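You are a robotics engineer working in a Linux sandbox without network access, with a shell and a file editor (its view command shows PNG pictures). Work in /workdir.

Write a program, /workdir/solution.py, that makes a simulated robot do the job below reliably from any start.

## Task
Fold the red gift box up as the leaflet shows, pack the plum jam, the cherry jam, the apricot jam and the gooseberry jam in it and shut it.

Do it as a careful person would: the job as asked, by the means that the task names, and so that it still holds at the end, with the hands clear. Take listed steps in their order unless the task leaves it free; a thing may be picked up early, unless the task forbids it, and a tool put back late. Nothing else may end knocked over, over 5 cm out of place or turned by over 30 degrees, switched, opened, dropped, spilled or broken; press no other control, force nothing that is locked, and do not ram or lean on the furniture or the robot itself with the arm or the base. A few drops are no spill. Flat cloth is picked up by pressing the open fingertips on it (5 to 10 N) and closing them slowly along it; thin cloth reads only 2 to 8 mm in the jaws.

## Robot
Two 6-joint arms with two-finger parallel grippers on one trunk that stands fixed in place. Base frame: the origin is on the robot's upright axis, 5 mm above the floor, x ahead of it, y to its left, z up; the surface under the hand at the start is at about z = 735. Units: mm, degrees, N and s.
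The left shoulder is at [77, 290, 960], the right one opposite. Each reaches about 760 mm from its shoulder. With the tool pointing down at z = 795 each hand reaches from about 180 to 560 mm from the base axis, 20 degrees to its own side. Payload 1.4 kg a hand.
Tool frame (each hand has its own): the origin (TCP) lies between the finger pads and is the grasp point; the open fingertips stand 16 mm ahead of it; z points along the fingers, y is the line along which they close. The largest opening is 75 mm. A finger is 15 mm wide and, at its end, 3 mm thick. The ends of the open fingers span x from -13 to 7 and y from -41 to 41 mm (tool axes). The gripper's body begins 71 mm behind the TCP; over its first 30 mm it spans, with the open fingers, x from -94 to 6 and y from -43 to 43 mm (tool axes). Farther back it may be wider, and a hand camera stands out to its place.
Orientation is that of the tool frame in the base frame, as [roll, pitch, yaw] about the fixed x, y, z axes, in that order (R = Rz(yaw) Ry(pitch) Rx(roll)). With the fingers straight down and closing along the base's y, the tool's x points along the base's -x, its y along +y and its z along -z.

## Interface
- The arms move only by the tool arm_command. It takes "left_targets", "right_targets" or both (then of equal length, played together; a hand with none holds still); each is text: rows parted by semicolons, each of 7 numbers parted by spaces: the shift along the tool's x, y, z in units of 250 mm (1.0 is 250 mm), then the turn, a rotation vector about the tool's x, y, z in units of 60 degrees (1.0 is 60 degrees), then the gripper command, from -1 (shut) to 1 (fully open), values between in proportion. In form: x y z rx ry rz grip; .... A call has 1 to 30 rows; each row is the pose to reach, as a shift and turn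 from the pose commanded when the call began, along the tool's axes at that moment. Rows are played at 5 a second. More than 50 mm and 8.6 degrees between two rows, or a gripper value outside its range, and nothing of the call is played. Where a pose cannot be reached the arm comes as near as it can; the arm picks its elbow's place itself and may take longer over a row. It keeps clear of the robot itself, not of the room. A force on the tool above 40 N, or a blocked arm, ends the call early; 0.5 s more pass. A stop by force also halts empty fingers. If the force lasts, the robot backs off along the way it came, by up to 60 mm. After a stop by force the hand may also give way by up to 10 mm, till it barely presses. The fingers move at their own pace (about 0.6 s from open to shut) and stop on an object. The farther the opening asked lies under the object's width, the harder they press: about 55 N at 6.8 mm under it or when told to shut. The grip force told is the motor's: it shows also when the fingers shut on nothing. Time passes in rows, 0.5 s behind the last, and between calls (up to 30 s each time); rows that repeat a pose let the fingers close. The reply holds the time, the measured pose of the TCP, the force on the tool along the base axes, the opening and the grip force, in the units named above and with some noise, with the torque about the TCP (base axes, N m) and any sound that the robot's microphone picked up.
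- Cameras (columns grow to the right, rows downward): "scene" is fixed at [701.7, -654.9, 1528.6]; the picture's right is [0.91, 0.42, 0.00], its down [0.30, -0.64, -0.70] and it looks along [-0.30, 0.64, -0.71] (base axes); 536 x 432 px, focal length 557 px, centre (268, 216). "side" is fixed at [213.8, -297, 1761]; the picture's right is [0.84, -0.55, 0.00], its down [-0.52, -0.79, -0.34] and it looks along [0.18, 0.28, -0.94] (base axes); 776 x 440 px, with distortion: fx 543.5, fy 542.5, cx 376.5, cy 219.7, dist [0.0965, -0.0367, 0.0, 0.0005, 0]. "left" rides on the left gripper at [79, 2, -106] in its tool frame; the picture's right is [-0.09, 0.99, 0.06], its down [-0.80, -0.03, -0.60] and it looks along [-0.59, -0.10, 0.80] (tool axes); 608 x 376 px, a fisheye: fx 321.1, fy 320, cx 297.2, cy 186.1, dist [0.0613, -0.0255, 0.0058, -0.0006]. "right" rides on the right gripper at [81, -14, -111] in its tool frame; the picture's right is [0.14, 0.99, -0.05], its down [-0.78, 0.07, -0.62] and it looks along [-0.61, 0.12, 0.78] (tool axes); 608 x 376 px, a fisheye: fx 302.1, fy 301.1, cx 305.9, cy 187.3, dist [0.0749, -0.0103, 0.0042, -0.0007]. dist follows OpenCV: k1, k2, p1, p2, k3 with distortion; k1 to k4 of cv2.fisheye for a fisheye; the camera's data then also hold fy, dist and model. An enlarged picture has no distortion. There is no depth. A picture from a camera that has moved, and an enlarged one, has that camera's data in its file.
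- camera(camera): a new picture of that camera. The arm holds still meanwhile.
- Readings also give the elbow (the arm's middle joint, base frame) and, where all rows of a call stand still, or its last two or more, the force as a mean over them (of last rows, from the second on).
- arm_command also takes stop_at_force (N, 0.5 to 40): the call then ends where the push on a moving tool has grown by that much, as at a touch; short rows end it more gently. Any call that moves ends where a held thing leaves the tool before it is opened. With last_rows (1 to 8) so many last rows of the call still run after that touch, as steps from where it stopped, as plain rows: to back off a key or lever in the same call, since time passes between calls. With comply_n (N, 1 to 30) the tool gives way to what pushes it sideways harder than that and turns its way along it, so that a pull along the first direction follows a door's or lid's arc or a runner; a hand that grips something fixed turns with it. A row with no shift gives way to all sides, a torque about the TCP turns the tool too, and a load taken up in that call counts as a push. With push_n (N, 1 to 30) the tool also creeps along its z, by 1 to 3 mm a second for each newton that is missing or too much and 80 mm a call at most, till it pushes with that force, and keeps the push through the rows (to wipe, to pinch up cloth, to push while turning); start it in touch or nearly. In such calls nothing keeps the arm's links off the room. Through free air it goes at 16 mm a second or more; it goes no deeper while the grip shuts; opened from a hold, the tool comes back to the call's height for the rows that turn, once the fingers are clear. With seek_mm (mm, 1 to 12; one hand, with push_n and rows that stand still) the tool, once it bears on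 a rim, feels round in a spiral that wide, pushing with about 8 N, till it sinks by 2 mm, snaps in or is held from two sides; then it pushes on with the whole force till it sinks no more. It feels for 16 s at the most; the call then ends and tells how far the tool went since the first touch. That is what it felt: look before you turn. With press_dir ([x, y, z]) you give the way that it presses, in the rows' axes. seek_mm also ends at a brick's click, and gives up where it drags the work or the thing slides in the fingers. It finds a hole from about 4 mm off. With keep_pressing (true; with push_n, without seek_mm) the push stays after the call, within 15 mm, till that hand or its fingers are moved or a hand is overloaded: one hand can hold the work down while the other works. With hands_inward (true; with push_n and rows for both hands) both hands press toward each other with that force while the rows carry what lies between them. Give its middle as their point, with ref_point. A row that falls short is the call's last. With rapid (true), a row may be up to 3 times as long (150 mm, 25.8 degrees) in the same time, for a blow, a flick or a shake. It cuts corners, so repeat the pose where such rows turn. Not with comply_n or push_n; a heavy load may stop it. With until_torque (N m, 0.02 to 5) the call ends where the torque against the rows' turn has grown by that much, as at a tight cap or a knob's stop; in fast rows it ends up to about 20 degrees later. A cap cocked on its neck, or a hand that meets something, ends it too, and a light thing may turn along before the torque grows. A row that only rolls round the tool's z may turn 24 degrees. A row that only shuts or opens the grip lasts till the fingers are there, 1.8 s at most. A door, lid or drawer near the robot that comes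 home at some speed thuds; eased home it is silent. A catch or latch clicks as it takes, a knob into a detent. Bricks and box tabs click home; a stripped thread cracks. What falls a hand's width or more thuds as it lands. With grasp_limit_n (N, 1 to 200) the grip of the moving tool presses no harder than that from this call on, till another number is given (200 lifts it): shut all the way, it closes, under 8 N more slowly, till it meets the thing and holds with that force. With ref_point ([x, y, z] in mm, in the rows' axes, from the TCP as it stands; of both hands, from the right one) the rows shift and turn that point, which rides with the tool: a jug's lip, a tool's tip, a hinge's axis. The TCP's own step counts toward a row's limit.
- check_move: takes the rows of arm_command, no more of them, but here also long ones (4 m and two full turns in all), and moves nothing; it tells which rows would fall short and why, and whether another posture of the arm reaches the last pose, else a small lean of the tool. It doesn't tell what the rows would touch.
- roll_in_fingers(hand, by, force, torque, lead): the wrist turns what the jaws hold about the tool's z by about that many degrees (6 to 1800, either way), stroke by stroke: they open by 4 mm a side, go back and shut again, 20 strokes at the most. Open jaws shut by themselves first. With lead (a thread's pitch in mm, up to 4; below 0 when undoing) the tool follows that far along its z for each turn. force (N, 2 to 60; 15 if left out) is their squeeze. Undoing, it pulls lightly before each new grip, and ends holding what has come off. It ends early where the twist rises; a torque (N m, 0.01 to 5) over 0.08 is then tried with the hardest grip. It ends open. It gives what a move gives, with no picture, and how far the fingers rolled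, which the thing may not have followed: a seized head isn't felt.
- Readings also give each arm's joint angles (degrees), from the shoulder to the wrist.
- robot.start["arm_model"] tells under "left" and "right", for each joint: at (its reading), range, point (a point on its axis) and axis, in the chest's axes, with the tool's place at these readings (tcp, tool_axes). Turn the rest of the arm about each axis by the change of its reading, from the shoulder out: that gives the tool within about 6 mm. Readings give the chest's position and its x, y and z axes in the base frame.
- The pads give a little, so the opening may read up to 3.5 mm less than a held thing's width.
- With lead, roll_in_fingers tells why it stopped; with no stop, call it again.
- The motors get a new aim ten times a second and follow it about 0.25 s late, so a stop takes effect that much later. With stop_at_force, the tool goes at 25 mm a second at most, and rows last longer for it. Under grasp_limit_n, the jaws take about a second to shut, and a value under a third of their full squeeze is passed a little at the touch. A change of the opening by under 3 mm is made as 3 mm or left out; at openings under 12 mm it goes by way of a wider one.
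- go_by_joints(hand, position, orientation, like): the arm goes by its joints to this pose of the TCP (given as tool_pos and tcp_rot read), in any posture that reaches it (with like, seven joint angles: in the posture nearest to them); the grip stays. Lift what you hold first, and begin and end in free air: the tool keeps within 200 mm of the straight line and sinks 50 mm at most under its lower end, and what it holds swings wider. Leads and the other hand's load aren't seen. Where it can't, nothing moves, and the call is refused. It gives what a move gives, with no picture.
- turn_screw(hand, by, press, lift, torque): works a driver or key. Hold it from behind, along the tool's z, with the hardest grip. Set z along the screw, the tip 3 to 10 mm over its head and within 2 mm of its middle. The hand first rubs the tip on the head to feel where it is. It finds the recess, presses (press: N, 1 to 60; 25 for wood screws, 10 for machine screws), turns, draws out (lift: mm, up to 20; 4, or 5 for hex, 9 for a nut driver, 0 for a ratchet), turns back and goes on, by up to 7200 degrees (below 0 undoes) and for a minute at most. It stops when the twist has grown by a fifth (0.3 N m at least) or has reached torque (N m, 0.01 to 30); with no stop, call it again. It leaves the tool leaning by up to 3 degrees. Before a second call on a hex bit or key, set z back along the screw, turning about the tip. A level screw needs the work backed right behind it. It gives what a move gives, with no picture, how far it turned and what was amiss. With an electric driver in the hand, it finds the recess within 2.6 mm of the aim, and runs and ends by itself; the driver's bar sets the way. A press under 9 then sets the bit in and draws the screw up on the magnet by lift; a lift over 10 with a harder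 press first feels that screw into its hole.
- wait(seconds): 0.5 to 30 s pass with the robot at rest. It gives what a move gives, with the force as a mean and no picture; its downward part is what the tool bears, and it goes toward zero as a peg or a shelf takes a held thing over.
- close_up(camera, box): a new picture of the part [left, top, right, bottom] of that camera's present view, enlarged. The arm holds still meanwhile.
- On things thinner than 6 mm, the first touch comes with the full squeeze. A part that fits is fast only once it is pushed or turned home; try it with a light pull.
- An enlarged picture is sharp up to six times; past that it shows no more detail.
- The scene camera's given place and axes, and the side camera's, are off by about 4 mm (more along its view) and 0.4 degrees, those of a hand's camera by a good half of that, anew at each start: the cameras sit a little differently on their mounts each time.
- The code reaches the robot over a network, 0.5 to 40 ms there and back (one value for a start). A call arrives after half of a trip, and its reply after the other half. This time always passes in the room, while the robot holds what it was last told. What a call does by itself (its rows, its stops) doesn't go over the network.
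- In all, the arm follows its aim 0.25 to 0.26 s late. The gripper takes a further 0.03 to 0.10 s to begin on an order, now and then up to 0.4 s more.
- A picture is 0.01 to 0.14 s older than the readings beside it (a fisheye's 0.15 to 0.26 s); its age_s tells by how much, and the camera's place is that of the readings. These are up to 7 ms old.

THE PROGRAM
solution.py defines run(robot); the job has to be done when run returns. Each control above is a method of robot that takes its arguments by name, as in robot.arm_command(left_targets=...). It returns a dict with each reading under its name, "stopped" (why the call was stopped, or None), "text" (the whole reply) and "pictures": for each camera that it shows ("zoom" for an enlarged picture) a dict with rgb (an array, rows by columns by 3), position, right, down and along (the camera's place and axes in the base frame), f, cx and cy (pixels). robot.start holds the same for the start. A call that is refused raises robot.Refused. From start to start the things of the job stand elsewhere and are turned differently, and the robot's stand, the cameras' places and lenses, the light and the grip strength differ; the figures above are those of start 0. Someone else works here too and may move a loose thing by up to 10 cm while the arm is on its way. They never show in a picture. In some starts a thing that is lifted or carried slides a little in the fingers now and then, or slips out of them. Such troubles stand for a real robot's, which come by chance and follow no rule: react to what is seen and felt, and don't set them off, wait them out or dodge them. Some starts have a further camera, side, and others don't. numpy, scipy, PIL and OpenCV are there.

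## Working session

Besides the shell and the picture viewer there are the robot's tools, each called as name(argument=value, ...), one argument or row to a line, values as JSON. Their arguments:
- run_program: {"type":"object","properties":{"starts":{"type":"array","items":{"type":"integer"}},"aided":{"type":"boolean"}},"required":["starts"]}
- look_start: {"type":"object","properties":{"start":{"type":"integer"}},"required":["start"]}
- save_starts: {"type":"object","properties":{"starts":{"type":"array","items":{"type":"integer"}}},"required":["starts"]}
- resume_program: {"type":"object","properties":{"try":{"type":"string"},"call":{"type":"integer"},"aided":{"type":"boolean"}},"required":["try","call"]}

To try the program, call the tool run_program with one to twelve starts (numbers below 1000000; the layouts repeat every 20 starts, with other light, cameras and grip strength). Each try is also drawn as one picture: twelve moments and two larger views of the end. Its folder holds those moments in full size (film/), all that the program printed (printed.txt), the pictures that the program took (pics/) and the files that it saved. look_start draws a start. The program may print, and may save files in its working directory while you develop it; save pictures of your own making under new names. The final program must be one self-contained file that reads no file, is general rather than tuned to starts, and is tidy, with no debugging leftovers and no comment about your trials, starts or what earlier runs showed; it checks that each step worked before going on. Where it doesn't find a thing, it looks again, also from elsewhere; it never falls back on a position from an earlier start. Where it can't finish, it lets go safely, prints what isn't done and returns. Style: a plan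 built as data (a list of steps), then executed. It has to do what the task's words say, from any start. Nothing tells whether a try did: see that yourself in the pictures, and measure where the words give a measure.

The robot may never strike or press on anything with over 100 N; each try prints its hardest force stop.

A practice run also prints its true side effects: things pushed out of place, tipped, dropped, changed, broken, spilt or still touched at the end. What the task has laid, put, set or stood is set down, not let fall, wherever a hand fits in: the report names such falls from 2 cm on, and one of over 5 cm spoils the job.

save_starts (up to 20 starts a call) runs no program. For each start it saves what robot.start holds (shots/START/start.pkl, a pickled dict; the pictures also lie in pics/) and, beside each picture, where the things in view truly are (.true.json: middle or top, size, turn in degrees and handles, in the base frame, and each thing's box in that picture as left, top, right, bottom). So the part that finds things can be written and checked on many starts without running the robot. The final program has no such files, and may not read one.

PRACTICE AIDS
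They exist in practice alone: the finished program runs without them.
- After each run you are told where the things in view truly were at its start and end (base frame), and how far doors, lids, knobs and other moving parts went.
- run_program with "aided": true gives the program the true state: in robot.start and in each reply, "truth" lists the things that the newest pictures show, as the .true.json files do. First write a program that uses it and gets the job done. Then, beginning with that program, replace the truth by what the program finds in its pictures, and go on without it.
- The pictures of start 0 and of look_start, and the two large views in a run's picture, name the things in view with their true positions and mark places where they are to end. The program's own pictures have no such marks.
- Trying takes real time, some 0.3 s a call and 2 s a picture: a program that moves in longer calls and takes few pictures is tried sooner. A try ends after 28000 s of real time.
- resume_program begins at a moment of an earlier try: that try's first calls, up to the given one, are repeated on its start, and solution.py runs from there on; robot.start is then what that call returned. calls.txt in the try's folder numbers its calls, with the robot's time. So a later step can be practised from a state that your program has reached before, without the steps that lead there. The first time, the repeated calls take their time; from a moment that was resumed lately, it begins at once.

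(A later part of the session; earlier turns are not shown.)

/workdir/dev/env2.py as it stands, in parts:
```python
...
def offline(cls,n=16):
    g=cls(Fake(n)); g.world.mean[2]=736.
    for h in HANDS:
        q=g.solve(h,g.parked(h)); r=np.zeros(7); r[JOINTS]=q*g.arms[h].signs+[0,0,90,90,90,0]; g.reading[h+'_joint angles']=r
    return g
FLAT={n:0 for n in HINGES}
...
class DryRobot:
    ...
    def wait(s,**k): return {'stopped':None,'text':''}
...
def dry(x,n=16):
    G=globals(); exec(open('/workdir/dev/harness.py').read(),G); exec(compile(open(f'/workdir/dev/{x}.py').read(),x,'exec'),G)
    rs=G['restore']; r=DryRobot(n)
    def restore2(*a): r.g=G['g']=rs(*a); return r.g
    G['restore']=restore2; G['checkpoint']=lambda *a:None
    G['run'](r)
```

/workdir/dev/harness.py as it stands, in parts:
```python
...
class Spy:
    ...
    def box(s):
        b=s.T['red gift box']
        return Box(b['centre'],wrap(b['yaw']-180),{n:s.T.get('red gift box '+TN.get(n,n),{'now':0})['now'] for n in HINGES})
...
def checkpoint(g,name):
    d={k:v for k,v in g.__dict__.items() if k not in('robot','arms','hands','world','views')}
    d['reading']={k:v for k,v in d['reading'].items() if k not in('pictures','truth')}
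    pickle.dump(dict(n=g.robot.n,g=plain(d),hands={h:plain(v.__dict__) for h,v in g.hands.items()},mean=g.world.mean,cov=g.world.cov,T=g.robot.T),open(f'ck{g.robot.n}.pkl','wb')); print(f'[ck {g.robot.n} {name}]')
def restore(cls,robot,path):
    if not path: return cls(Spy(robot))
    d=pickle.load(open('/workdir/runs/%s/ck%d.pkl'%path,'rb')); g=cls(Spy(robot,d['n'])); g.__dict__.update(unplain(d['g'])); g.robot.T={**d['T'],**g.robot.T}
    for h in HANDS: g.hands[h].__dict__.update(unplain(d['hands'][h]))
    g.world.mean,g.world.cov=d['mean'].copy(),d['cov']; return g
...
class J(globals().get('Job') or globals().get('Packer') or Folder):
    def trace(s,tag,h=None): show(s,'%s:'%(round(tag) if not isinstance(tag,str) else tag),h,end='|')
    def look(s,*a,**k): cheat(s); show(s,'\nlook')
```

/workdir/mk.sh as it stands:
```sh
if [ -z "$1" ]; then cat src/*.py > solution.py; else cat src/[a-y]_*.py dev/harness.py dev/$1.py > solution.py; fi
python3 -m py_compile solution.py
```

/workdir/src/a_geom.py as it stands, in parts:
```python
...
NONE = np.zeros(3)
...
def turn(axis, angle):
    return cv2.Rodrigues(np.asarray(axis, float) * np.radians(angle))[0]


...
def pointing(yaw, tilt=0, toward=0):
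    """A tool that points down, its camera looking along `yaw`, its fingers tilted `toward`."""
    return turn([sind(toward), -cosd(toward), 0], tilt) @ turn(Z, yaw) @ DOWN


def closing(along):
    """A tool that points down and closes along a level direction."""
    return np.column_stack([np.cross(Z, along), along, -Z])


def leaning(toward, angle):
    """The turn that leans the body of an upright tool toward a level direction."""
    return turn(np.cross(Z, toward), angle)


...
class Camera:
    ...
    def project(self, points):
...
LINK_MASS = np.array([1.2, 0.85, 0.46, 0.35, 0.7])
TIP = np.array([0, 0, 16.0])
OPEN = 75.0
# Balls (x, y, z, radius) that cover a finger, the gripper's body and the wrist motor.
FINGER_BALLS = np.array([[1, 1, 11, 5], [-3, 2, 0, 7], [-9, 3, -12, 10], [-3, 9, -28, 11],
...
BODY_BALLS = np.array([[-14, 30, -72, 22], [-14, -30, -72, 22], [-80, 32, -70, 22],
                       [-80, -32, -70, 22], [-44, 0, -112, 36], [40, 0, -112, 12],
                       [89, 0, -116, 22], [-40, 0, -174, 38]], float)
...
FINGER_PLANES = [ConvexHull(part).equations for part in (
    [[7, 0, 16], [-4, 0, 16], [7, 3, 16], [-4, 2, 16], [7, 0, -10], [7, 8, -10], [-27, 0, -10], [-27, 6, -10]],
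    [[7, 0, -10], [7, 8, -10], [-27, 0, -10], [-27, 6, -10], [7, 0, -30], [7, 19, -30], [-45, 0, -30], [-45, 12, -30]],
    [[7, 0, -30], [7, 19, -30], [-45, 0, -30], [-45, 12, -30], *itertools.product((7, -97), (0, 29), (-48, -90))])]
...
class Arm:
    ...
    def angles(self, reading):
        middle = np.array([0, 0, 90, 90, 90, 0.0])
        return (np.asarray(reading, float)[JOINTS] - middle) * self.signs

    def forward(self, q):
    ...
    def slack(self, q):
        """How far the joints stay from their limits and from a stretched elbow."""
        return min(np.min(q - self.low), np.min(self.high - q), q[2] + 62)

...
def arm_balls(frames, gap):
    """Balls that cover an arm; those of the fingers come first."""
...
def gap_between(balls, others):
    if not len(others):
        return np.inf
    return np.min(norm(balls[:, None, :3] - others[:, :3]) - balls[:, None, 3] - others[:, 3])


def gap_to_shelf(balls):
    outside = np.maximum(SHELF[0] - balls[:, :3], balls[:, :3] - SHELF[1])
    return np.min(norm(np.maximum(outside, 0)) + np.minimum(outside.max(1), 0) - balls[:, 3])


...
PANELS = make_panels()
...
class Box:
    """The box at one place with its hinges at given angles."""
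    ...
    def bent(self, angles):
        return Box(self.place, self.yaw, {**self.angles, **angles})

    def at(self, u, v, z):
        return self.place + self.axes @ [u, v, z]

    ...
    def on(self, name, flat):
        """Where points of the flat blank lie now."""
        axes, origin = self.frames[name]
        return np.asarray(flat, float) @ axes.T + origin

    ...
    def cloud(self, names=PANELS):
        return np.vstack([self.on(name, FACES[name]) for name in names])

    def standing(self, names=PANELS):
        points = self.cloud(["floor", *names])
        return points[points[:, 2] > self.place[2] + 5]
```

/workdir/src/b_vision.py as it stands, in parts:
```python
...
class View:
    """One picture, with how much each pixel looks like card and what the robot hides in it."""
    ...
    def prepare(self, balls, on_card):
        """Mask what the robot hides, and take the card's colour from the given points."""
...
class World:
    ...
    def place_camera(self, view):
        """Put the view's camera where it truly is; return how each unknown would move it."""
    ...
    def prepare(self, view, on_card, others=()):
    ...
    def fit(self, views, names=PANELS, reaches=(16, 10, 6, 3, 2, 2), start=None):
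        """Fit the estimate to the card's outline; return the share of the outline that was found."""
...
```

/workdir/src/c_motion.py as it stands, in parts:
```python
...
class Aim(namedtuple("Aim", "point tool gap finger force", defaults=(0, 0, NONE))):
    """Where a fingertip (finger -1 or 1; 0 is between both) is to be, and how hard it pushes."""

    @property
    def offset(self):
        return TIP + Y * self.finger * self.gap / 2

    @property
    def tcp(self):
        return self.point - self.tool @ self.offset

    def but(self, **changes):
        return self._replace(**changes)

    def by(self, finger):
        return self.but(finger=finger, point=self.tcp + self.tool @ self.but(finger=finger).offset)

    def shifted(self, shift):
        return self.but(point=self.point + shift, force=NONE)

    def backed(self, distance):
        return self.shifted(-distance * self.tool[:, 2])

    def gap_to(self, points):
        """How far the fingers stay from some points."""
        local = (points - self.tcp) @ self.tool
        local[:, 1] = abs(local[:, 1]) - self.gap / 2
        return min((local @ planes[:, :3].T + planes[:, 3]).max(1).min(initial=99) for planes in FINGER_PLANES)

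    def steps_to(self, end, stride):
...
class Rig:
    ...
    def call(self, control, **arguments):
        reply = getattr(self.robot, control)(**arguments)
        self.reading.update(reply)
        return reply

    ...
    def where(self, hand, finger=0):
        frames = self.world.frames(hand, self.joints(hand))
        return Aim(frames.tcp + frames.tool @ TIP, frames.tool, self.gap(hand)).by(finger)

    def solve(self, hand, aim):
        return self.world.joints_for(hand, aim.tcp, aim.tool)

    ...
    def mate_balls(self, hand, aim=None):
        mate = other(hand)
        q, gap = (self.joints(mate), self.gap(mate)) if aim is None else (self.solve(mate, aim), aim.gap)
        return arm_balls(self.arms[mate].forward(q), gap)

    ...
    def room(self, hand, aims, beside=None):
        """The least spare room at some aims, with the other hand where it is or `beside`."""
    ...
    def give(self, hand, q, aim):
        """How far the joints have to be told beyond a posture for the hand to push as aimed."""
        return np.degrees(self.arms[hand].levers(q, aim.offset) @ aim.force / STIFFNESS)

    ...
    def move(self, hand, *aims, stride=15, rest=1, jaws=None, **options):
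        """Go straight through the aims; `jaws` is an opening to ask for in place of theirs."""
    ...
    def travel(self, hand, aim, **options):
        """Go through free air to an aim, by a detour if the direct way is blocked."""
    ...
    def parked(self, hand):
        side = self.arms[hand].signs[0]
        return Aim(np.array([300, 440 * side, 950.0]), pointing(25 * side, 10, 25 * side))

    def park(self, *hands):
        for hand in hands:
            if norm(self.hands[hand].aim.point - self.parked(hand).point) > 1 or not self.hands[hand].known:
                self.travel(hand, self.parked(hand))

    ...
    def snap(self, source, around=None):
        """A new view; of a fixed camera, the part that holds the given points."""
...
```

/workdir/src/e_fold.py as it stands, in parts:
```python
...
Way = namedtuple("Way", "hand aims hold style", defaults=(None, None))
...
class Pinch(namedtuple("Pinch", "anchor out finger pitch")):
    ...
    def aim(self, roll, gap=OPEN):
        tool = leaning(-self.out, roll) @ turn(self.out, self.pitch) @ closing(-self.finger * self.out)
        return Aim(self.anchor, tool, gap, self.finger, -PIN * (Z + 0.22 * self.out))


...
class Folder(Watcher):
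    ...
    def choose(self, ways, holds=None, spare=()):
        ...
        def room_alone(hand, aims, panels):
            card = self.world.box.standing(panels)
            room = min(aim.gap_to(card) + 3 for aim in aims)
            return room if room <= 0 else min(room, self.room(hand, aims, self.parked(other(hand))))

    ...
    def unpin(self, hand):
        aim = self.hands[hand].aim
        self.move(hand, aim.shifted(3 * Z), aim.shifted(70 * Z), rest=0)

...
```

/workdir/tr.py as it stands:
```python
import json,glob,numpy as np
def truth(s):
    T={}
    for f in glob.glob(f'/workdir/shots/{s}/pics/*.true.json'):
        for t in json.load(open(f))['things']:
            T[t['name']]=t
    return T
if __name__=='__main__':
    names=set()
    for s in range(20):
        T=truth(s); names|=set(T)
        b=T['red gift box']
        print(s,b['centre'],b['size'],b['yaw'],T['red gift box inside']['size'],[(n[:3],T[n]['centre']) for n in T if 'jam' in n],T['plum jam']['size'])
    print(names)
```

resume_program(
  try="028_start16",
  call=46,
  aided=true,
)

```text
start 16: the program crashed; ended at 74 s after 4 calls; force stops 0; side effects: none; picture: runs/056_start16/film.png
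truly, at the start (base frame, mm): red gift box middle [386.0, -31.0, 736.0], turned 179.0 degrees; plum jam middle [597.0, -182.0, 763.0], turned 37.0 degrees; red gift box inside top [386.0, -33.0, 738.0], turned 179.0 degrees; cherry jam middle [645.0, -10.0, 763.0], turned -122.0 degrees; apricot jam middle [617.0, -100.0, 763.0], turned 0.0 degrees; gooseberry jam middle [566.0, -290.0, 763.0], turned -155.0 degrees; red gift box right front ear middle [272.0, 74.0, 736.0], turned to -0.0 degrees (shut 90.0, open 0.0); red gift box lid middle [381.0, -230.0, 736.0], turned to 0.0 degrees (shut 90.0, open 0.0); red gift box right side middle [269.0, -28.0, 736.0], turned to 0.0 degrees (shut 90.0, open 0.0); red gift box back wall middle [384.0, -133.0, 736.0], turned to -0.0 degrees (shut 90.0, open 0.0); red gift box left lid wing middle [488.0, -236.0, 736.0], turned to 0.0 degrees (shut 90.0, open 0.0); red gift box lid flap middle [379.0, -323.0, 736.0], turned to 0.0 degrees (shut 90.0, open 0.0); red gift box right lid wing middle [275.0, -231.0, 736.0], turned to 0.0 degrees (shut 90.0, open 0.0); red gift box front wall middle [389.0, 71.0, 736.0], turned to -0.0 degrees (shut 90.0, open 0.0); red gift box wall top middle [390.0, 100.0, 736.0], turned to -0.0 degrees (shut 90.0, open 0.0); red gift box left back ear middle [501.0, -136.0, 736.0], turned to 0.0 degrees (shut 90.0, open 0.0)
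truly, at the end (base frame, mm): red gift box middle [386.0, -31.0, 736.0], turned 179.0 degrees; plum jam middle [597.0, -182.0, 763.0], turned 37.0 degrees; red gift box inside top [386.0, -33.0, 738.0], turned 179.0 degrees; cherry jam middle [645.0, -10.0, 763.0], turned -122.0 degrees; apricot jam middle [617.0, -100.0, 763.0], turned 0.0 degrees; gooseberry jam middle [566.0, -290.0, 763.0], turned -155.0 degrees; red gift box left front ear middle [506.0, 68.0, 736.0], turned to -0.0 degrees (shut 90.0, open 0.0); red gift box left side middle [504.0, -34.0, 736.0], turned to 0.0 degrees (shut 90.0, open 0.0); red gift box left back ear middle [501.0, -136.0, 736.0], turned to 0.0 degrees (shut 90.0, open 0.0); red gift box front wall middle [389.0, 71.0, 736.0], turned to -0.0 degrees (shut 90.0, open 0.0); red gift box wall top middle [390.0, 100.0, 736.0], turned to -0.0 degrees (shut 90.0, open 0.0); jam board middle [613.0, -151.0, 739.0], turned -106.0 degrees; red gift box inner wall middle [390.0, 128.0, 736.0], turned to -0.0 degrees (shut 90.0, open 0.0); red gift box back wall middle [384.0, -133.0, 736.0], turned to -0.0 degrees (shut 90.0, open 0.0); red gift box lid flap middle [379.0, -323.0, 736.0], turned to 0.0 degrees (shut 90.0, open 0.0); gift box leaflet middle [832.0, -73.0, 868.0], turned -97.0 degrees
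truly, parts that move: red gift box right front ear turns from 90 (shut) to 0 (open) degrees: -0 at the start, -0 to -0 on the way, -0 at the end; red gift box lid turns from 90 (shut) to 0 (open) degrees: 0 at the start, 0 to 0 on the way, 0 at the end; red gift box right side turns from 90 (shut) to 0 (open) degrees: 0 at the start, 0 to 0 on the way, 0 at the end; red gift box back wall turns from 90 (shut) to 0 (open) degrees: -0 at the start, -0 to -0 on the way, -0 at the end; red gift box left lid wing turns from 90 (shut) to 0 (open) degrees: 0 at the start, 0 to 0 on the way, 0 at the end; red gift box lid flap turns from 90 (shut) to 0 (open) degrees: 0 at the start, 0 to 0 on the way, 0 at the end; red gift box right lid wing turns from 90 (shut) to 0 (open) degrees: 0 at the start, 0 to 0 on the way, 0 at the end; red gift box front wall turns from 90 (shut) to 0 (open) degrees: -0 at the start, -0 to -0 on the way, -0 at the end
29.200000000000045 [574.3  38.7 836.4]
[ 248.2 -217.8]
Traceback (most recent call last):
  File "solution.py", line 1171, in run
    r=g.call('close_up',camera='left',box=[int(p[0]-60),int(p[1]-60),int(p[0]+60),int(p[1]+60)])
  File "solution.py", line 684, in call
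    reply = getattr(self.robot, control)(**arguments)
  File "solution.py", line 1112, in g
    s.n+=1; r=f(**kw); s.note(r)
              ~^^^^^^
Refused: -277 is not a number from 0 to 376
```

```bash
cd /workdir && cat mm.py | head -20; python3 mm.py m.png 3 0.8 runs/028_start16/pics/0{13,16,20,24,28,31}_left.png
```

```text
import sys,cv2,numpy as np
# mm.py out cols scale files...
out=sys.argv[1]; cols=int(sys.argv[2]); sc=float(sys.argv[3]); fs=sys.argv[4:]
ims=[cv2.imread(f) for f in fs]
ims=[cv2.resize(i,None,fx=sc,fy=sc,interpolation=cv2.INTER_CUBIC if sc>1 else cv2.INTER_AREA) for i in ims]
H=max(i.shape[0] for i in ims); W=max(i.shape[1] for i in ims)
rows=(len(ims)+cols-1)//cols
M=np.zeros((rows*H,cols*W,3),np.uint8)
for k,i in enumerate(ims):
    r,c=divmod(k,cols)
    cv2.putText(i,fs[k].split('/')[-1][:-4],(3,14),0,0.5,(0,255,255),1)
    M[r*H:r*H+i.shape[0],c*W:c*W+i.shape[1]]=i
cv2.imwrite(out,M)
```

View /workdir/m.png

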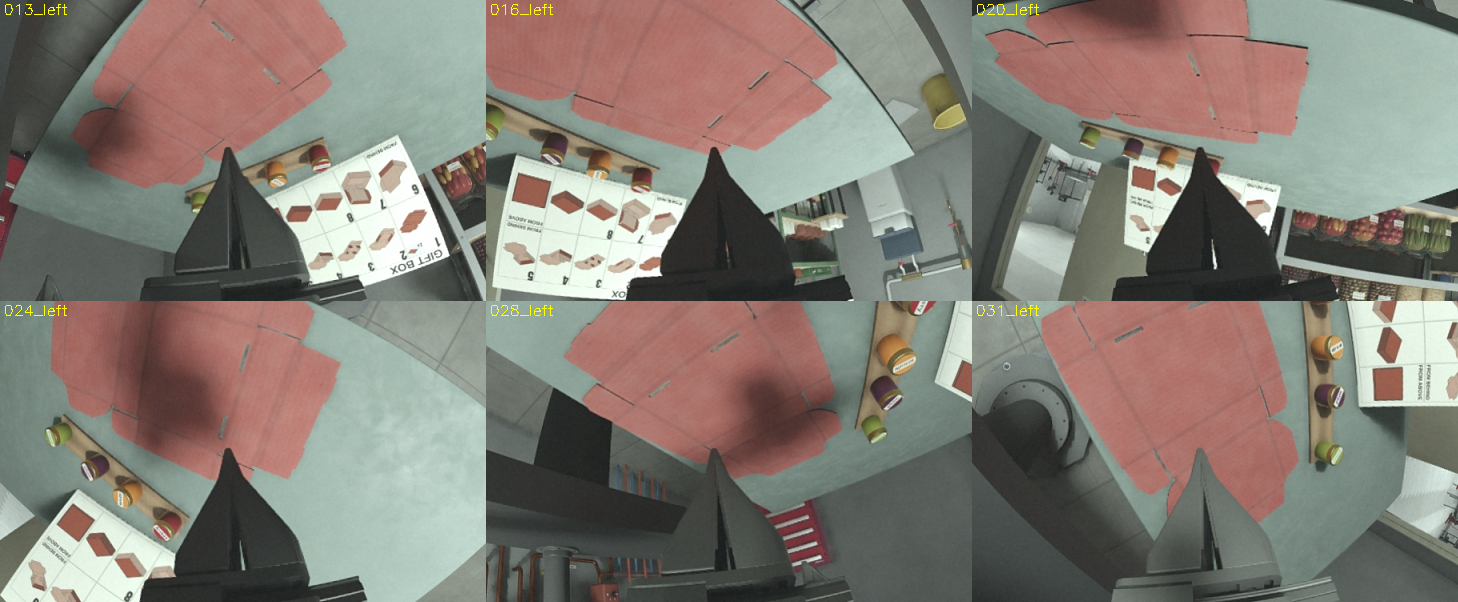

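```bash
cd /workdir && cat > dev/x6.py <<'E'
class K(J): pass
def run(robot):
    g=restore(K,robot,('028_start16',46)); w=g.world; b=w.box
    ims=[]
    for u,v in ((50,72),(-50,72),(50,182),(50,130)):
        t=b.at(u,v,0)
        tool=pointing(0,15,180)
        cam=np.array([79,2,-106.]); 
        tcp=t+170*Z-tool@cam
        a=Aim(tcp+tool@TIP,tool,75)
        g.travel('left',a); g.wait(1)
        vw=g.snap('left'); w.prepare(vw,b.cloud()); w.fit([vw],reaches=(6,3,2,2)); b=w.box; p=np.clip(vw.camera.project(t),60,316); print(p)
        r=g.call('close_up',camera='left',box=[int(p[0]-58),int(p[1]-58),int(p[0]+58),int(p[1]+58)])
        z=View('left',r['pictures']['zoom'],vw.joints,vw.gaps); z.play=vw.play; w.place_camera(z)
        U,V=np.meshgrid(u+np.arange(-250,250)/10,v+np.arange(-150,150)/10)
        px=z.camera.project(np.stack([U,V,0*U+1.5],-1)@b.axes.T+b.place).astype(np.float32)
        im=cv2.remap(z.picture['rgb'][...,::-1].copy(),px[...,0],px[...,1],1)
        for k in range(0,300,20): cv2.line(im,(0,k),(14,k),(0,255,255)); cv2.putText(im,'%d'%(v-15+k/10),(16,k+4),0,.35,(0,255,255))
        ims.append(im)
    cv2.imwrite('slots.png',np.vstack([np.hstack(ims[:2]),np.hstack(ims[2:])]))
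E
sh mk.sh x6
```

```text
(no output)
```

resume_program(
  try="028_start16",
  call=46,
  aided=true,
)

```text
start 16: the program crashed; ended at 69 s after 0 calls; force stops 0; side effects: none; picture: runs/057_start16/film.png
truly, at the start (base frame, mm): red gift box middle [386.0, -31.0, 736.0], turned 179.0 degrees; plum jam middle [597.0, -182.0, 763.0], turned 37.0 degrees; red gift box inside top [386.0, -33.0, 738.0], turned 179.0 degrees; cherry jam middle [645.0, -10.0, 763.0], turned -122.0 degrees; apricot jam middle [617.0, -100.0, 763.0], turned 0.0 degrees; gooseberry jam middle [566.0, -290.0, 763.0], turned -155.0 degrees; red gift box right front ear middle [272.0, 74.0, 736.0], turned to -0.0 degrees (shut 90.0, open 0.0); red gift box lid middle [381.0, -230.0, 736.0], turned to 0.0 degrees (shut 90.0, open 0.0); red gift box right side middle [269.0, -28.0, 736.0], turned to 0.0 degrees (shut 90.0, open 0.0); red gift box back wall middle [384.0, -133.0, 736.0], turned to -0.0 degrees (shut 90.0, open 0.0); red gift box left lid wing middle [488.0, -236.0, 736.0], turned to 0.0 degrees (shut 90.0, open 0.0); red gift box lid flap middle [379.0, -323.0, 736.0], turned to 0.0 degrees (shut 90.0, open 0.0); red gift box right lid wing middle [275.0, -231.0, 736.0], turned to 0.0 degrees (shut 90.0, open 0.0); red gift box front wall middle [389.0, 71.0, 736.0], turned to -0.0 degrees (shut 90.0, open 0.0); red gift box wall top middle [390.0, 100.0, 736.0], turned to -0.0 degrees (shut 90.0, open 0.0); red gift box left back ear middle [501.0, -136.0, 736.0], turned to 0.0 degrees (shut 90.0, open 0.0)
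truly, at the end (base frame, mm): red gift box middle [386.0, -31.0, 736.0], turned 179.0 degrees; plum jam middle [597.0, -182.0, 763.0], turned 37.0 degrees; red gift box inside top [386.0, -33.0, 738.0], turned 179.0 degrees; cherry jam middle [645.0, -10.0, 763.0], turned -122.0 degrees; apricot jam middle [617.0, -100.0, 763.0], turned 0.0 degrees; gooseberry jam middle [566.0, -290.0, 763.0], turned -155.0 degrees; red gift box lid flap middle [379.0, -323.0, 736.0], turned to 0.0 degrees (shut 90.0, open 0.0); red gift box right lid wing middle [275.0, -231.0, 736.0], turned to 0.0 degrees (shut 90.0, open 0.0); red gift box lid middle [381.0, -230.0, 736.0], turned to 0.0 degrees (shut 90.0, open 0.0); red gift box left lid wing middle [488.0, -236.0, 736.0], turned to 0.0 degrees (shut 90.0, open 0.0); red gift box right back ear middle [267.0, -130.0, 736.0], turned to 0.0 degrees (shut 90.0, open 0.0); red gift box inner wall middle [390.0, 128.0, 736.0], turned to -0.0 degrees (shut 90.0, open 0.0); red gift box back wall middle [384.0, -133.0, 736.0], turned to -0.0 degrees (shut 90.0, open 0.0); red gift box wall top middle [390.0, 100.0, 736.0], turned to -0.0 degrees (shut 90.0, open 0.0); red gift box right front ear middle [272.0, 74.0, 736.0], turned to -0.0 degrees (shut 90.0, open 0.0); red gift box left back ear middle [501.0, -136.0, 736.0], turned to 0.0 degrees (shut 90.0, open 0.0)
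truly, parts that move: red gift box right front ear turns from 90 (shut) to 0 (open) degrees: -0 at the start, -0 to -0 on the way, -0 at the end; red gift box lid turns from 90 (shut) to 0 (open) degrees: 0 at the start, 0 to 0 on the way, 0 at the end; red gift box right side turns from 90 (shut) to 0 (open) degrees: 0 at the start, 0 to 0 on the way, 0 at the end; red gift box back wall turns from 90 (shut) to 0 (open) degrees: -0 at the start, -0 to -0 on the way, -0 at the end; red gift box left lid wing turns from 90 (shut) to 0 (open) degrees: 0 at the start, 0 to 0 on the way, 0 at the end; red gift box lid flap turns from 90 (shut) to 0 (open) degrees: 0 at the start, 0 to 0 on the way, 0 at the end; red gift box right lid wing turns from 90 (shut) to 0 (open) degrees: 0 at the start, 0 to 0 on the way, 0 at the end; red gift box front wall turns from 90 (shut) to 0 (open) degrees: -0 at the start, -0 to -0 on the way, -0 at the end
Traceback (most recent call last):
  File "solution.py", line 1168, in run
    g.travel('left',a); g.wait(1)
    ~~~~~~~~^^^^^^^^^^
  File "solution.py", line 828, in travel
    raise NoRoom(f"no free way for the {hand} arm")
<run_path>.NoRoom: no free way for the left arm
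```

```bash
cd /workdir && sed -i 's/tool=pointing(0,15,180)/tool=pointing(0,0,0)/; s/tcp=t+170\*Z-tool@cam/tcp=t+75*Z-10*X/' dev/x6.py && sed -i 's/g.travel(.left.,a); g.wait(1)/print(g.room("left",[a])); g.travel("left",a); g.wait(1)/' dev/x6.py && sh mk.sh x6 && sed 's/        vw=g.snap.*/        continue/; /imwrite/d' dev/x6.py > dev/xt.py && python3 -c "exec(open('/workdir/dev/env2.py').read()); dry('xt')"
```

```text
29.200000000000045
29.200000000000045
29.200000000000045
29.200000000000045
```

resume_program(
  try="028_start16",
  call=46,
  aided=true,
)

```text
start 16: the program ran to its end; ended at 83 s after 16 calls; force stops 0; side effects: none; picture: runs/058_start16/film.png
truly, at the start (base frame, mm): red gift box middle [386.0, -31.0, 736.0], turned 179.0 degrees; plum jam middle [597.0, -182.0, 763.0], turned 37.0 degrees; red gift box inside top [386.0, -33.0, 738.0], turned 179.0 degrees; cherry jam middle [645.0, -10.0, 763.0], turned -122.0 degrees; apricot jam middle [617.0, -100.0, 763.0], turned 0.0 degrees; gooseberry jam middle [566.0, -290.0, 763.0], turned -155.0 degrees; red gift box right front ear middle [272.0, 74.0, 736.0], turned to -0.0 degrees (shut 90.0, open 0.0); red gift box lid middle [381.0, -230.0, 736.0], turned to 0.0 degrees (shut 90.0, open 0.0); red gift box right side middle [269.0, -28.0, 736.0], turned to 0.0 degrees (shut 90.0, open 0.0); red gift box back wall middle [384.0, -133.0, 736.0], turned to -0.0 degrees (shut 90.0, open 0.0); red gift box left lid wing middle [488.0, -236.0, 736.0], turned to 0.0 degrees (shut 90.0, open 0.0); red gift box lid flap middle [379.0, -323.0, 736.0], turned to 0.0 degrees (shut 90.0, open 0.0); red gift box right lid wing middle [275.0, -231.0, 736.0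], turned to 0.0 degrees (shut 90.0, open 0.0); red gift box front wall middle [389.0, 71.0, 736.0], turned to -0.0 degrees (shut 90.0, open 0.0); red gift box wall top middle [390.0, 100.0, 736.0], turned to -0.0 degrees (shut 90.0, open 0.0); red gift box left back ear middle [501.0, -136.0, 736.0], turned to 0.0 degrees (shut 90.0, open 0.0)
truly, at the end (base frame, mm): red gift box middle [386.0, -31.0, 736.0], turned 179.0 degrees; plum jam middle [597.0, -182.0, 763.0], turned 37.0 degrees; red gift box inside top [386.0, -33.0, 738.0], turned 179.0 degrees; cherry jam middle [645.0, -10.0, 763.0], turned -122.0 degrees; apricot jam middle [617.0, -100.0, 763.0], turned 0.0 degrees; gooseberry jam middle [566.0, -290.0, 763.0], turned -155.0 degrees; red gift box wall top middle [390.0, 100.0, 736.0], turned to -0.0 degrees (shut 90.0, open 0.0); red gift box front wall middle [389.0, 71.0, 736.0], turned to -0.0 degrees (shut 90.0, open 0.0); red gift box inner wall middle [390.0, 128.0, 736.0], turned to -0.0 degrees (shut 90.0, open 0.0); red gift box left front ear middle [506.0, 68.0, 736.0], turned to -0.0 degrees (shut 90.0, open 0.0); red gift box left side middle [504.0, -34.0, 736.0], turned to 0.0 degrees (shut 90.0, open 0.0); red gift box right front ear middle [272.0, 74.0, 736.0], turned to -0.0 degrees (shut 90.0, open 0.0); red gift box right side middle [269.0, -28.0, 736.0], turned to 0.0 degrees (shut 90.0, open 0.0); red gift box back wall middle [384.0, -133.0, 736.0], turned to -0.0 degrees (shut 90.0, open 0.0); red gift box left back ear middle [501.0, -136.0, 736.0], turned to 0.0 degrees (shut 90.0, open 0.0); red gift box lid flap middle [379.0, -323.0, 736.0], turned to 0.0 degrees (shut 90.0, open 0.0)
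truly, parts that move: red gift box right front ear turns from 90 (shut) to 0 (open) degrees: -0 at the start, -0 to -0 on the way, -0 at the end; red gift box lid turns from 90 (shut) to 0 (open) degrees: 0 at the start, 0 to 0 on the way, 0 at the end; red gift box right side turns from 90 (shut) to 0 (open) degrees: 0 at the start, 0 to 0 on the way, 0 at the end; red gift box back wall turns from 90 (shut) to 0 (open) degrees: -0 at the start, -0 to -0 on the way, -0 at the end; red gift box left lid wing turns from 90 (shut) to 0 (open) degrees: 0 at the start, 0 to 0 on the way, 0 at the end; red gift box lid flap turns from 90 (shut) to 0 (open) degrees: 0 at the start, 0 to 0 on the way, 0 at the end; red gift box right lid wing turns from 90 (shut) to 0 (open) degrees: 0 at the start, 0 to 0 on the way, 0 at the end; red gift box front wall turns from 90 (shut) to 0 (open) degrees: -0 at the start, -0 to -0 on the way, -0 at the end
29.200000000000045
[288.1 160.3]
29.200000000000045
[281.6 155.9]
29.200000000000045
[271.9 154.2]
29.200000000000045
[286.6 157.4]
```

View /workdir/runs/058_start16/slots.png

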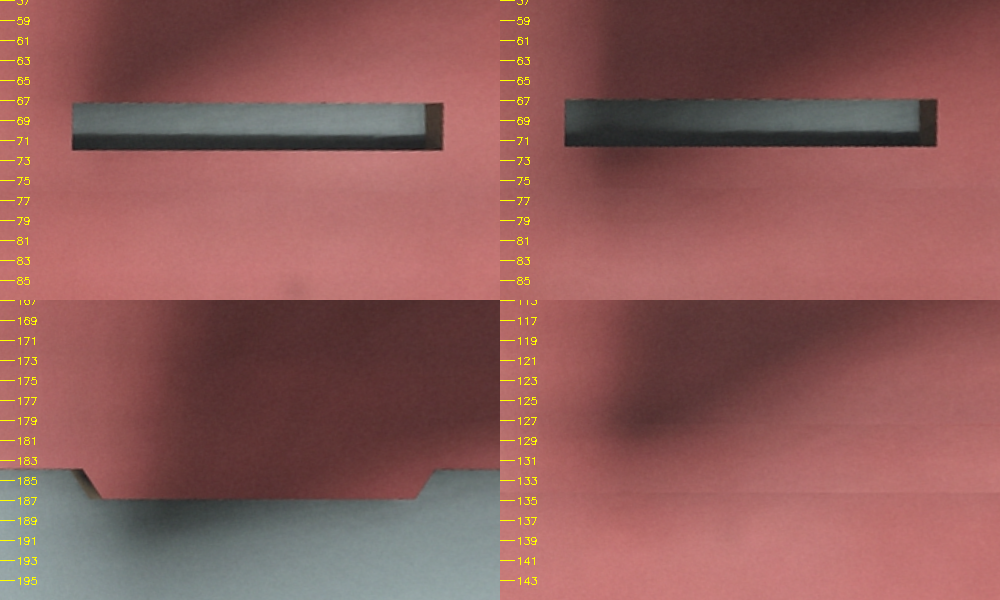

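```bash
cd /workdir && python3 - <<'E'
import re
p='src/e_fold.py'; s=open(p).read()
s=s.replace("""            room = min(aim.gap_to(card) + 3 for aim in aims)
""","""            room = min(aim.gap_to(card) + 3 for aim in aims)
""")
open(p,'w').write(s)
p='src/c_motion.py'; s=open(p).read()
s=s.replace('''        """How far the fingers stay from some points."""
        local = (points - self.tcp) @ self.tool
        local[:, 1] = abs(local[:, 1]) - self.gap / 2
        return min((local @ planes[:, :3].T + planes[:, 3]).max(1).min(initial=99) for planes in FINGER_PLANES)
''','''        """How far the hand stays from some points."""
        local = (points - self.tcp) @ self.tool
        body = gap_between(BODY_BALLS, np.c_[local, np.zeros(len(local))])
        local[:, 1] = abs(local[:, 1]) - self.gap / 2
        return min(body, *((local @ planes[:, :3].T + planes[:, 3]).max(1).min(initial=99) for planes in FINGER_PLANES))
''')
open(p,'w').write(s)
E
cat > dev/x5.py <<'E'
WALLS = [name for name in PANELS if "side" in name or "ear" in name]
class K(J):
    def lock(self):
        self.look(); box=self.world.box; out=box.axes[:,1]
        ways=[]
        for lean,u,yaw,spin in itertools.product((40,50,30),(0,-25,25,-50,50),(0,25,-25),(90,-90,45,-45,135,-135,0,180)):
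            back=turn(Z,yaw)@-out
            tool=leaning(back,lean)@turn(Z,spin)@closing(np.cross(Z,back))
            foot=Aim(box.at(u,66,2.5),tool,0,0,7*out-22*Z)
            ways.append(Way("right",[foot.shifted(-35*out+8*Z),foot.shifted(5*Z).but(force=6*out),foot],style=(lean,u,yaw,spin)))
        card=box.standing([n for n in WALLS if 'front' not in n])
        R=sorted([(min(self.room('right',w.aims),min(a.gap_to(card) for a in w.aims)),w.style,k) for k,w in enumerate(ways)])[::-1]
        print([(round(r),s) for r,s,k in R[:14]])
        way=ways[R[0][2]]
        a=self.hands['right'].aim
        self.move('right',a.shifted(3*Z),a.shifted(25*Z+20*out))
        for a in way.aims: self.move('right',a,stride=6); self.trace('','right')
        l=self.hands['left'].aim; free=l.by(0).but(gap=30).shifted(NONE)
        self.move('left',free,grasp_limit_n=200); self.trace('open')
        self.move('left',free.shifted(55*Z)); checkpoint(self,'foot')
        tool=leaning(out,60)@l.tool
        p=Aim(box.at(0,72,57)+10*tool[:,2],tool,0)
        print(self.room('left',[p.shifted(30*Z),p.but(force=-28*Z)]))
        self.move('left',free.shifted(60*Z+20*out),p.shifted(30*Z),p.shifted(4*Z))
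        for f in (0,6,12,18,24,28):
            self.move('left',p.but(force=-f*Z-2*out),rest=2); self.trace('%d'%f,'left')
        self.unpin('left'); self.trace('up')
        self.move('right',a.shifted(2*Z-3*out),way.aims[0].shifted(30*Z)); self.look(); checkpoint(self,'locked')
def run(robot):
    g=restore(K,robot,('050_start16',316)); g.lock()
E
sh mk.sh x5 && python3 -c "exec(open('/workdir/dev/env2.py').read()); dry('x5')"
```

```text
look box=352,-23,-1 front=90 top=61 inner=119 LS=88 LFE=90 LBE=78 RS=88 RFE=90 RBE=82
[(-14, (40, -50, 0, 45)), (-15, (40, -25, -25, -90)), (-15, (30, 0, 25, 45)), (-15, (40, -50, -25, 135)), (-16, (50, -50, -25, 135)), (-16, (40, 0, -25, -135)), (-16, (50, -50, -25, -90)), (-16, (50, -25, 0, 180)), (-16, (50, -50, 0, -90)), (-16, (40, -50, 0, 135)), (-16, (30, -25, -25, -135)), (-16, (40, 25, -25, -135)), (-17, (30, -25, 0, 90)), (-17, (30, -50, -25, 135))]
:  r(-48,36,9 g0)|:  r(-41,93,23 g0)|:  r(-82,10,-72 g0)|open: |29.200000000000045
0:  l(-4,64,51 g0)|6:  l(-6,73,27 g0)|12:  l(-11,84,4 g0)|18:  l(-17,97,-18 g0)|24:  l(-24,111,-38 g0)|28:  l(-31,122,-52 g0)|up: |
look 
```

```bash
cd /workdir && cat > dev/an27.py <<'E'
exec(open('/workdir/dev/env2.py').read())
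g=offline(Folder)
WALLS = [name for name in PANELS if "side" in name or "ear" in name]
def parts(h,a,o):
    q0=g.solve(h,a); R=[]
    for q in (q0,q0+g.give(h,q0,a)):
        r=arm_balls(g.arms[h].forward(q),a.gap); R.append((g.arms[h].slack(q),gap_to_shelf(r),gap_between(r,g.mate_balls(h,o))))
    return tuple(int(v) for v in np.min(R,0))
for place,yaw0 in (((352,-23,737),0),((380,40,737),0),((380,-40,737),0),((380,0,737),-20),((380,0,737),20)):
  box=Box(place,yaw0,{**FLAT,**{n:85 for n in WALLS}}); out=box.axes[:,1]
  card=box.standing([n for n in WALLS if 'front' not in n])
  for ll,gap in ((0,10),(12,23),(25,37)):
   for outer in (1,-1):
    L=Aim(box.at(0,77,22),leaning(out,ll)@closing(outer*out),gap,outer)
    if g.room('left',[L],g.parked('right'))<0: continue
    R=[]
    for lean,u,yaw,spin in itertools.product((20,30,40,50),(0,-25,25,-50,50),(0,25,-25),(90,-90,45,-45,135,-135,0,180)):
        back=turn(Z,yaw)@-out
        tool=leaning(back,lean)@turn(Z,spin)@closing(np.cross(Z,back))
        foot=Aim(box.at(u,66,2.5),tool,0,0,7*out-18*Z)
        p=parts('right',foot,L); c=int(foot.gap_to(card)); fl=int(foot.gap_to(box.cloud(['floor'])[box.local(box.cloud(['floor']))[:,1]<45]))
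        R.append((min(2*p[0]-4,p[1]-16,p[2]-10,c,fl+5),(lean,u,yaw,spin),p,c,fl))
    R.sort(reverse=True); print(place,yaw0,ll,outer,R[:3])
E
python3 dev/an27.py
```

```text
(352, -23, 737) 0 0 1 [(-6, (40, -50, 0, 45), (28, 38, 4), 12, -4), (-8, (50, 25, -25, 45), (4, 45, 5), 4, -13), (-10, (50, 0, -25, -90), (18, 9, 2), -10, 11)]
(352, -23, 737) 0 12 1 [(-3, (40, -50, 0, 45), (28, 38, 7), 12, -4), (-5, (40, -50, 25, 0), (15, 45, 5), 4, -7), (-7, (50, -50, 0, 90), (48, 11, 3), 25, 11)]
(352, -23, 737) 0 25 1 [(0, (40, -25, -25, 45), (2, 43, 11), 1, -3), (-2, (40, -50, 0, 45), (28, 38, 8), 12, -4), (-4, (40, -25, -25, -135), (42, 22, 6), -1, 11)]
(380, 40, 737) 0 0 1 [(2, (50, -25, -25, 90), (42, 18, 14), 15, 11), (-6, (40, -50, 0, 45), (24, 45, 4), 12, -4), (-8, (50, 25, -25, 45), (0, 45, 5), 4, -13)]
(380, 40, 737) 0 12 1 [(1, (50, -25, -25, 90), (42, 18, 11), 15, 11), (-3, (40, -50, 0, 45), (24, 45, 7), 12, -4), (-5, (40, -50, 25, 0), (9, 45, 5), 4, -7)]
(380, 40, 737) 0 25 1 [(-1, (40, -50, 0, -135), (42, 35, 9), 0, 10), (-2, (40, -50, 0, 45), (24, 45, 8), 12, -4), (-3, (50, -25, -25, 90), (42, 18, 7), 15, 11)]
(380, -40, 737) 0 0 1 [(-2, (50, -25, -25, 90), (40, 14, 14), 15, 11), (-6, (40, -50, 0, 45), (34, 45, 4), 12, -4), (-8, (50, 25, -25, 45), (8, 45, 5), 4, -13)]
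(380, -40, 737) 0 12 1 [(-2, (50, -25, -25, 90), (40, 14, 11), 15, 11), (-3, (40, -50, 0, 45), (34, 45, 7), 12, -4), (-5, (40, -50, 25, 0), (21, 45, 5), 4, -7)]
(380, -40, 737) 0 25 1 [(1, (40, -25, -25, 45), (6, 45, 11), 1, -3), (-1, (40, -50, 0, -135), (34, 34, 9), 0, 10), (-2, (40, -50, 0, 45), (34, 45, 8), 12, -4)]
(380, 0, 737) -20 0 1 [(4, (50, -25, -25, 90), (28, 32, 14), 15, 11), (-1, (50, -50, -25, 90), (26, 18, 13), -1, 11), (-6, (40, -50, 0, 45), (6, 45, 4), 12, -4)]
(380, 0, 737) -20 12 1 [(1, (50, -25, -25, 90), (28, 32, 11), 15, 11), (0, (40, -50, -25, 90), (26, 19, 10), 3, 14), (-1, (50, 50, 0, -90), (5, 45, 9), 25, 11)]
(380, 0, 737) -20 25 1 [(3, (40, -50, -25, 90), (26, 19, 15), 3, 14), (-1, (50, -50, -25, 90), (26, 18, 26), -1, 11), (-2, (50, 50, 0, -90), (5, 45, 8), 25, 11)]
(380, 0, 737) 20 0 1 [(2, (50, -25, -25, 90), (51, 18, 14), 15, 11), (-6, (40, -50, 0, 45), (49, 45, 4), 12, -4), (-8, (50, 25, -25, 45), (23, 45, 5), 4, -13)]
(380, 0, 737) 20 0 -1 [(-9, (50, 0, 0, 90), (39, 45, 1), -7, 11), (-9, (50, -25, 25, -45), (2, 45, 1), 4, -13), (-10, (50, 25, 25, -45), (3, 45, 0), -4, -13)]
(380, 0, 737) 20 12 1 [(1, (50, -25, -25, 90), (51, 18, 11), 15, 11), (-3, (40, -25, 0, 0), (11, 45, 7), 1, -7), (-3, (40, -50, 0, 45), (49, 45, 7), 12, -4)]
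(380, 0, 737) 20 25 1 [(1, (40, -25, -25, 45), (24, 45, 11), 1, -3), (-1, (40, -50, 0, -135), (13, 28, 9), 0, 10), (-2, (40, -50, 0, 45), (49, 45, 8), 12, -4)]
```

```bash
cd /workdir && python3 - <<'E'
p='src/c_motion.py'; s=open(p).read()
s=s.replace('''    """Where a fingertip (finger -1 or 1; 0 is between both) is to be, and how hard it pushes."""

    @property
    def offset(self):
        return TIP + Y * self.finger * self.gap / 2
''','''    """Where a fingertip (-1 or 1; 0 is between both) or the "heel" is to be, and how hard it pushes."""

    @property
    def offset(self):
        return HEEL if self.finger == "heel" else TIP + Y * self.finger * self.gap / 2
''')
open(p,'w').write(s)
p='src/a_geom.py'; s=open(p).read()
s=s.replace('''TIP = np.array([0, 0, 16.0])
''','''TIP = np.array([0, 0, 16.0])
HEEL = np.array([-87.0, 0, -71])  # the far edge of the gripper's body
''')
open(p,'w').write(s)
E
cat > dev/x5.py <<'E'
WALLS = [name for name in PANELS if "side" in name or "ear" in name]
class K(J):
    def lock(self):
        self.look(); box=self.world.box; out=box.axes[:,1]
        l=self.hands['left'].aim.by(0)
        self.unpin('right'); self.park('right'); self.trace('free')
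        a=Aim(box.at(0,73,22),l.tool,10)
        self.move('left',a); self.trace('loose','left')
        b=Aim(box.at(-58,73,27),leaning(box.axes[:,0],28)@l.tool,10)
        print(box.local(b.by('heel').point))
        h=b.by('heel').but(point=box.at(58,73,55))
        why_=self.room('left',[b,h,h.but(force=-28*Z)]); print(why_)
        for s in a.steps_to(b,25)[1::2]+[b]: self.move('left',s,stride=8); self.trace('','left')
        for f in (0,6,12,18,24,28):
            self.move('left',h.but(force=-f*Z),rest=2); self.trace('%d f%d F%d'%(f,self.reading['left_finger_force'],self.reading['left_wrist_force'][2]),'left'); print(box.local(self.where('left').point))
        checkpoint(self,'pressed')
        self.move('left',h.but(force=-15*Z,gap=25),rest=2); self.trace('open')
        self.move('left',h.but(gap=25).shifted(60*Z)); self.look(); checkpoint(self,'locked')
def run(robot):
    g=restore(K,robot,('050_start16',316)); g.lock()
E
sh mk.sh x5 && python3 -c "exec(open('/workdir/dev/env2.py').read()); dry('x5')"
```

```text
look box=352,-23,-1 front=90 top=61 inner=119 LS=88 LFE=90 LBE=78 RS=88 RFE=90 RBE=82
free: |loose:  l(3,78,30 g10)|[59.7 73.  63. ]
21.8432596746365
:  l(-25,78,20 g10)|:  l(-48,78,22 g10)|:  l(-60,78,24 g10)|0 f49 F7:  l(54,77,43 g10)|[-65.   74.3  10. ]
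6 f49 F7:  l(50,80,29 g10)|[-69.   77.8  -2.8]
12 f49 F7:  l(46,84,15 g10)|[-73.5  81.6 -15.4]
18 f49 F7:  l(42,87,1 g10)|[-78.   85.5 -28.2]
24 f49 F7:  l(37,91,-13 g10)|[-83.5  89.9 -40.8]
28 f49 F7:  l(32,95,-24 g10)|[-88.6  93.8 -50.2]
open: |
look 
```

resume_program(
  try="050_start16",
  call=316,
  aided=true,
)

```text
start 16: the program ran to its end; ended at 553 s after 14 calls; force stops 0; side effects: jam box front is still touched; jam box inner is still touched; picture: runs/059_start16/film.png
truly, at the start (base frame, mm): red gift box middle [386.0, -31.0, 736.0], turned 179.0 degrees; plum jam middle [597.0, -182.0, 763.0], turned 37.0 degrees; red gift box inside top [386.0, -33.0, 738.0], turned 179.0 degrees; cherry jam middle [645.0, -10.0, 763.0], turned -122.0 degrees; apricot jam middle [617.0, -100.0, 763.0], turned 0.0 degrees; gooseberry jam middle [566.0, -290.0, 763.0], turned -155.0 degrees; red gift box right front ear middle [272.0, 74.0, 736.0], turned to -0.0 degrees (shut 90.0, open 0.0); red gift box lid middle [381.0, -230.0, 736.0], turned to 0.0 degrees (shut 90.0, open 0.0); red gift box right side middle [269.0, -28.0, 736.0], turned to 0.0 degrees (shut 90.0, open 0.0); red gift box back wall middle [384.0, -133.0, 736.0], turned to -0.0 degrees (shut 90.0, open 0.0); red gift box left lid wing middle [488.0, -236.0, 736.0], turned to 0.0 degrees (shut 90.0, open 0.0); red gift box lid flap middle [379.0, -323.0, 736.0], turned to 0.0 degrees (shut 90.0, open 0.0); red gift box right lid wing middle [275.0, -231.0, 736.0], turned to 0.0 degrees (shut 90.0, open 0.0); red gift box front wall middle [389.0, 71.0, 736.0], turned to -0.0 degrees (shut 90.0, open 0.0); red gift box wall top middle [390.0, 100.0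, 736.0], turned to -0.0 degrees (shut 90.0, open 0.0); red gift box left back ear middle [501.0, -136.0, 736.0], turned to 0.0 degrees (shut 90.0, open 0.0)
truly, at the end (base frame, mm): red gift box middle [292.0, -11.0, 772.0], turned 173.0 degrees; plum jam middle [597.0, -182.0, 763.0], turned 37.0 degrees; red gift box inside top [292.0, -13.0, 773.0], turned 173.0 degrees; cherry jam middle [645.0, -10.0, 763.0], turned -122.0 degrees; apricot jam middle [617.0, -100.0, 763.0], turned 0.0 degrees; gooseberry jam middle [566.0, -290.0, 763.0], turned -155.0 degrees; red gift box wall top middle [301.0, 57.0, 836.0], turned to 45.3 degrees (shut 90.0, open 0.0); red gift box inner wall middle [299.0, 42.0, 816.0], turned to 100.1 degrees (shut 90.0, open 0.0); red gift box front wall middle [301.0, 62.0, 809.0], turned to 87.5 degrees (shut 90.0, open 0.0); red gift box left front ear middle [364.0, 50.0, 809.0], turned to 89.4 degrees (shut 90.0, open 0.0); red gift box right front ear middle [238.0, 65.0, 809.0], turned to 89.4 degrees (shut 90.0, open 0.0); red gift box left side middle [384.0, -26.0, 797.0], turned to 87.4 degrees (shut 90.0, open 0.0); red gift box right side middle [200.0, -3.0, 797.0], turned to 87.9 degrees (shut 90.0, open 0.0); red gift box left back ear middle [347.0, -100.0, 787.0], turned to 78.0 degrees (shut 90.0, open 0.0); red gift box right back ear middle [219.0, -83.0, 787.0], turned to 82.0 degrees (shut 90.0, open 0.0); red gift box back wall middle [280.0, -111.0, 758.0], turned to 1.4 degrees (shut 90.0, open 0.0)
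truly, parts that move: red gift box right front ear turns from 90 (shut) to 0 (open) degrees: -0 at the start, -0 to 97.1 on the way, 89.4 at the end; red gift box lid turns from 90 (shut) to 0 (open) degrees: 0 at the start, 0 to 0 on the way, 0 at the end; red gift box right side turns from 90 (shut) to 0 (open) degrees: 0 at the start, 0 to 88 on the way, 87.9 at the end; red gift box back wall turns from 90 (shut) to 0 (open) degrees: -0 at the start, -0 to 1.4 on the way, 1.4 at the end; red gift box left lid wing turns from 90 (shut) to 0 (open) degrees: 0 at the start, 0 to 0 on the way, 0 at the end; red gift box lid flap turns from 90 (shut) to 0 (open) degrees: 0 at the start, 0 to 0 on the way, 0 at the end; red gift box right lid wing turns from 90 (shut) to 0 (open) degrees: 0 at the start, 0 to 0 on the way, 0 at the end; red gift box front wall turns from 90 (shut) to 0 (open) degrees: -0 at the start, -0 to 91.1 on the way, 87.5 at the end

look box=352,-23,-1 front=90 top=61 inner=119 LS=88 LFE=90 LBE=78 RS=88 RFE=90 RBE=82
free: |loose: box=351,-25,-1 top=55 inner=121 l(3,77,26 g10)|[59.7 73.  63. ]
21.8432596746365
: box=335,-24,-1 top=57 inner=120 l(-1,76,26 g10)|: box=310,-23,-1 top=58 l(-2,77,26 g10)|: box=302,-24,-1 tilt1 l(0,77,26 g10)|0 f4 F6:  l(115,75,65 g10)|[-52.5  69.8  27.7]
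6 f4 F12:  l(115,75,64 g10)|[-52.5  70.5  26.8]
12 f4 F16:  l(114,75,64 g10)|[-53.   70.   26.7]
18 f6 F22: top=57 l(113,76,62 g10)|[-54.1  70.5  25.3]
24 f6 F27:  l(113,76,62 g10)|[-54.2  70.3  25.2]
28 f6 F29:  l(112,77,55 g10)|[-56.2  71.3  21.7]
[ck 328 pressed]
open: box=300,-27,-2 tilt2 top=53 inner=116|
look box=293,-11,-7 tilt8 front=88 top=45 inner=100 back=1 LS=87 LFE=89 RFE=89
[ck 330 locked]
```

```bash
cd /workdir && cat > dev/x5.py <<'E'
WALLS = [name for name in PANELS if "side" in name or "ear" in name]
def front_aims(box, u, keys, outer=1):
    out = box.axes[:, 1]
    return [Aim(box.at(u, 76.5 + v, z), leaning(out, lean) @ closing(outer * out), gap, finger * outer, box.axes @ [0, *push])
                         for finger, v, z, lean, gap, *push in keys]
class K(J):
    def roll_front(self):
        self.look()
        box = self.world.box
        keys = []
        for share, off in ((0, 14), (0.5, 1.5)):
            shape = box.bent({name: box.angles[name] + share * (goal - box.angles[name])
                              for name, goal in (("front", 92), ("top", 50), ("inner", 40))})
            _, v, z = box.local(shape.on("inner", [0, 164, -off]))
            keys.append((-1, v - 76.5, z, 35, 50, -6 * share, 0))
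        keys += [(1,1,28,35,47,-2,-7),(1,0,20,25,38,-3,-7),(1,0,19,12,23,-3,-5),(1,0,19,0,10,-2,-2)]
        aims=front_aims(box,-55,keys)
        b=aims[-1].by(0); b=b.but(tool=leaning(box.axes[:,0],26)@b.tool,point=box.at(-55,73,25),force=NONE)
        h=b.by('heel'); print(box.local(h.point)); h=h.shifted((55-box.local(h.point)[2])*Z)
        print([round(self.room('left',[a])) for a in aims+[b,h.but(force=-28*Z)]])
        self.travel('left', aims[0].backed(40))
        for a in aims+[b]:
            self.move('left', a, stride=5, rest=0); self.trace('f%d'%self.reading['left_finger_force'], 'left')
        checkpoint(self,'pitched')
        for f in (0,6,12,18,24,28):
            self.move('left',h.but(force=-f*Z),rest=2); self.trace('%d f%d F%d'%(f,self.reading['left_finger_force'],self.reading['left_wrist_force'][2]),'left'); print(box.local(self.where('left').point))
        checkpoint(self,'pressed')
        self.move('left',h.but(force=-15*Z,gap=50),rest=2); self.trace('open')
        self.move('left',h.but(gap=50).shifted(70*Z)); self.look(); checkpoint(self,'locked')
def run(robot):
    g=restore(K,robot,('048_start16',305)); g.roll_front()
E
sh mk.sh x5 && python3 -c "exec(open('/workdir/dev/env2.py').read()); dry('x5')" | head -5
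```

```text
look box=352,-23,-1 front=52 top=30 inner=21 LS=84 LFE=83 LBE=78 RS=84 RFE=83 RBE=82
[61.3 73.  65.1]
[29, 27, 16, 16, 8, 4, 18, 14]
f0:  l(-58,121,71 g50)|f0:  l(-48,59,77 g50)|f0:  l(-55,86,12 g47)|f0:  l(-57,80,7 g38)|f0:  l(-53,70,10 g23)|f0:  l(-52,69,13 g10)|f0:  l(-57,78,22 g10)|0 f0 F-2:  l(62,76,46 g10)|[-55.4  72.9   7.2]
```

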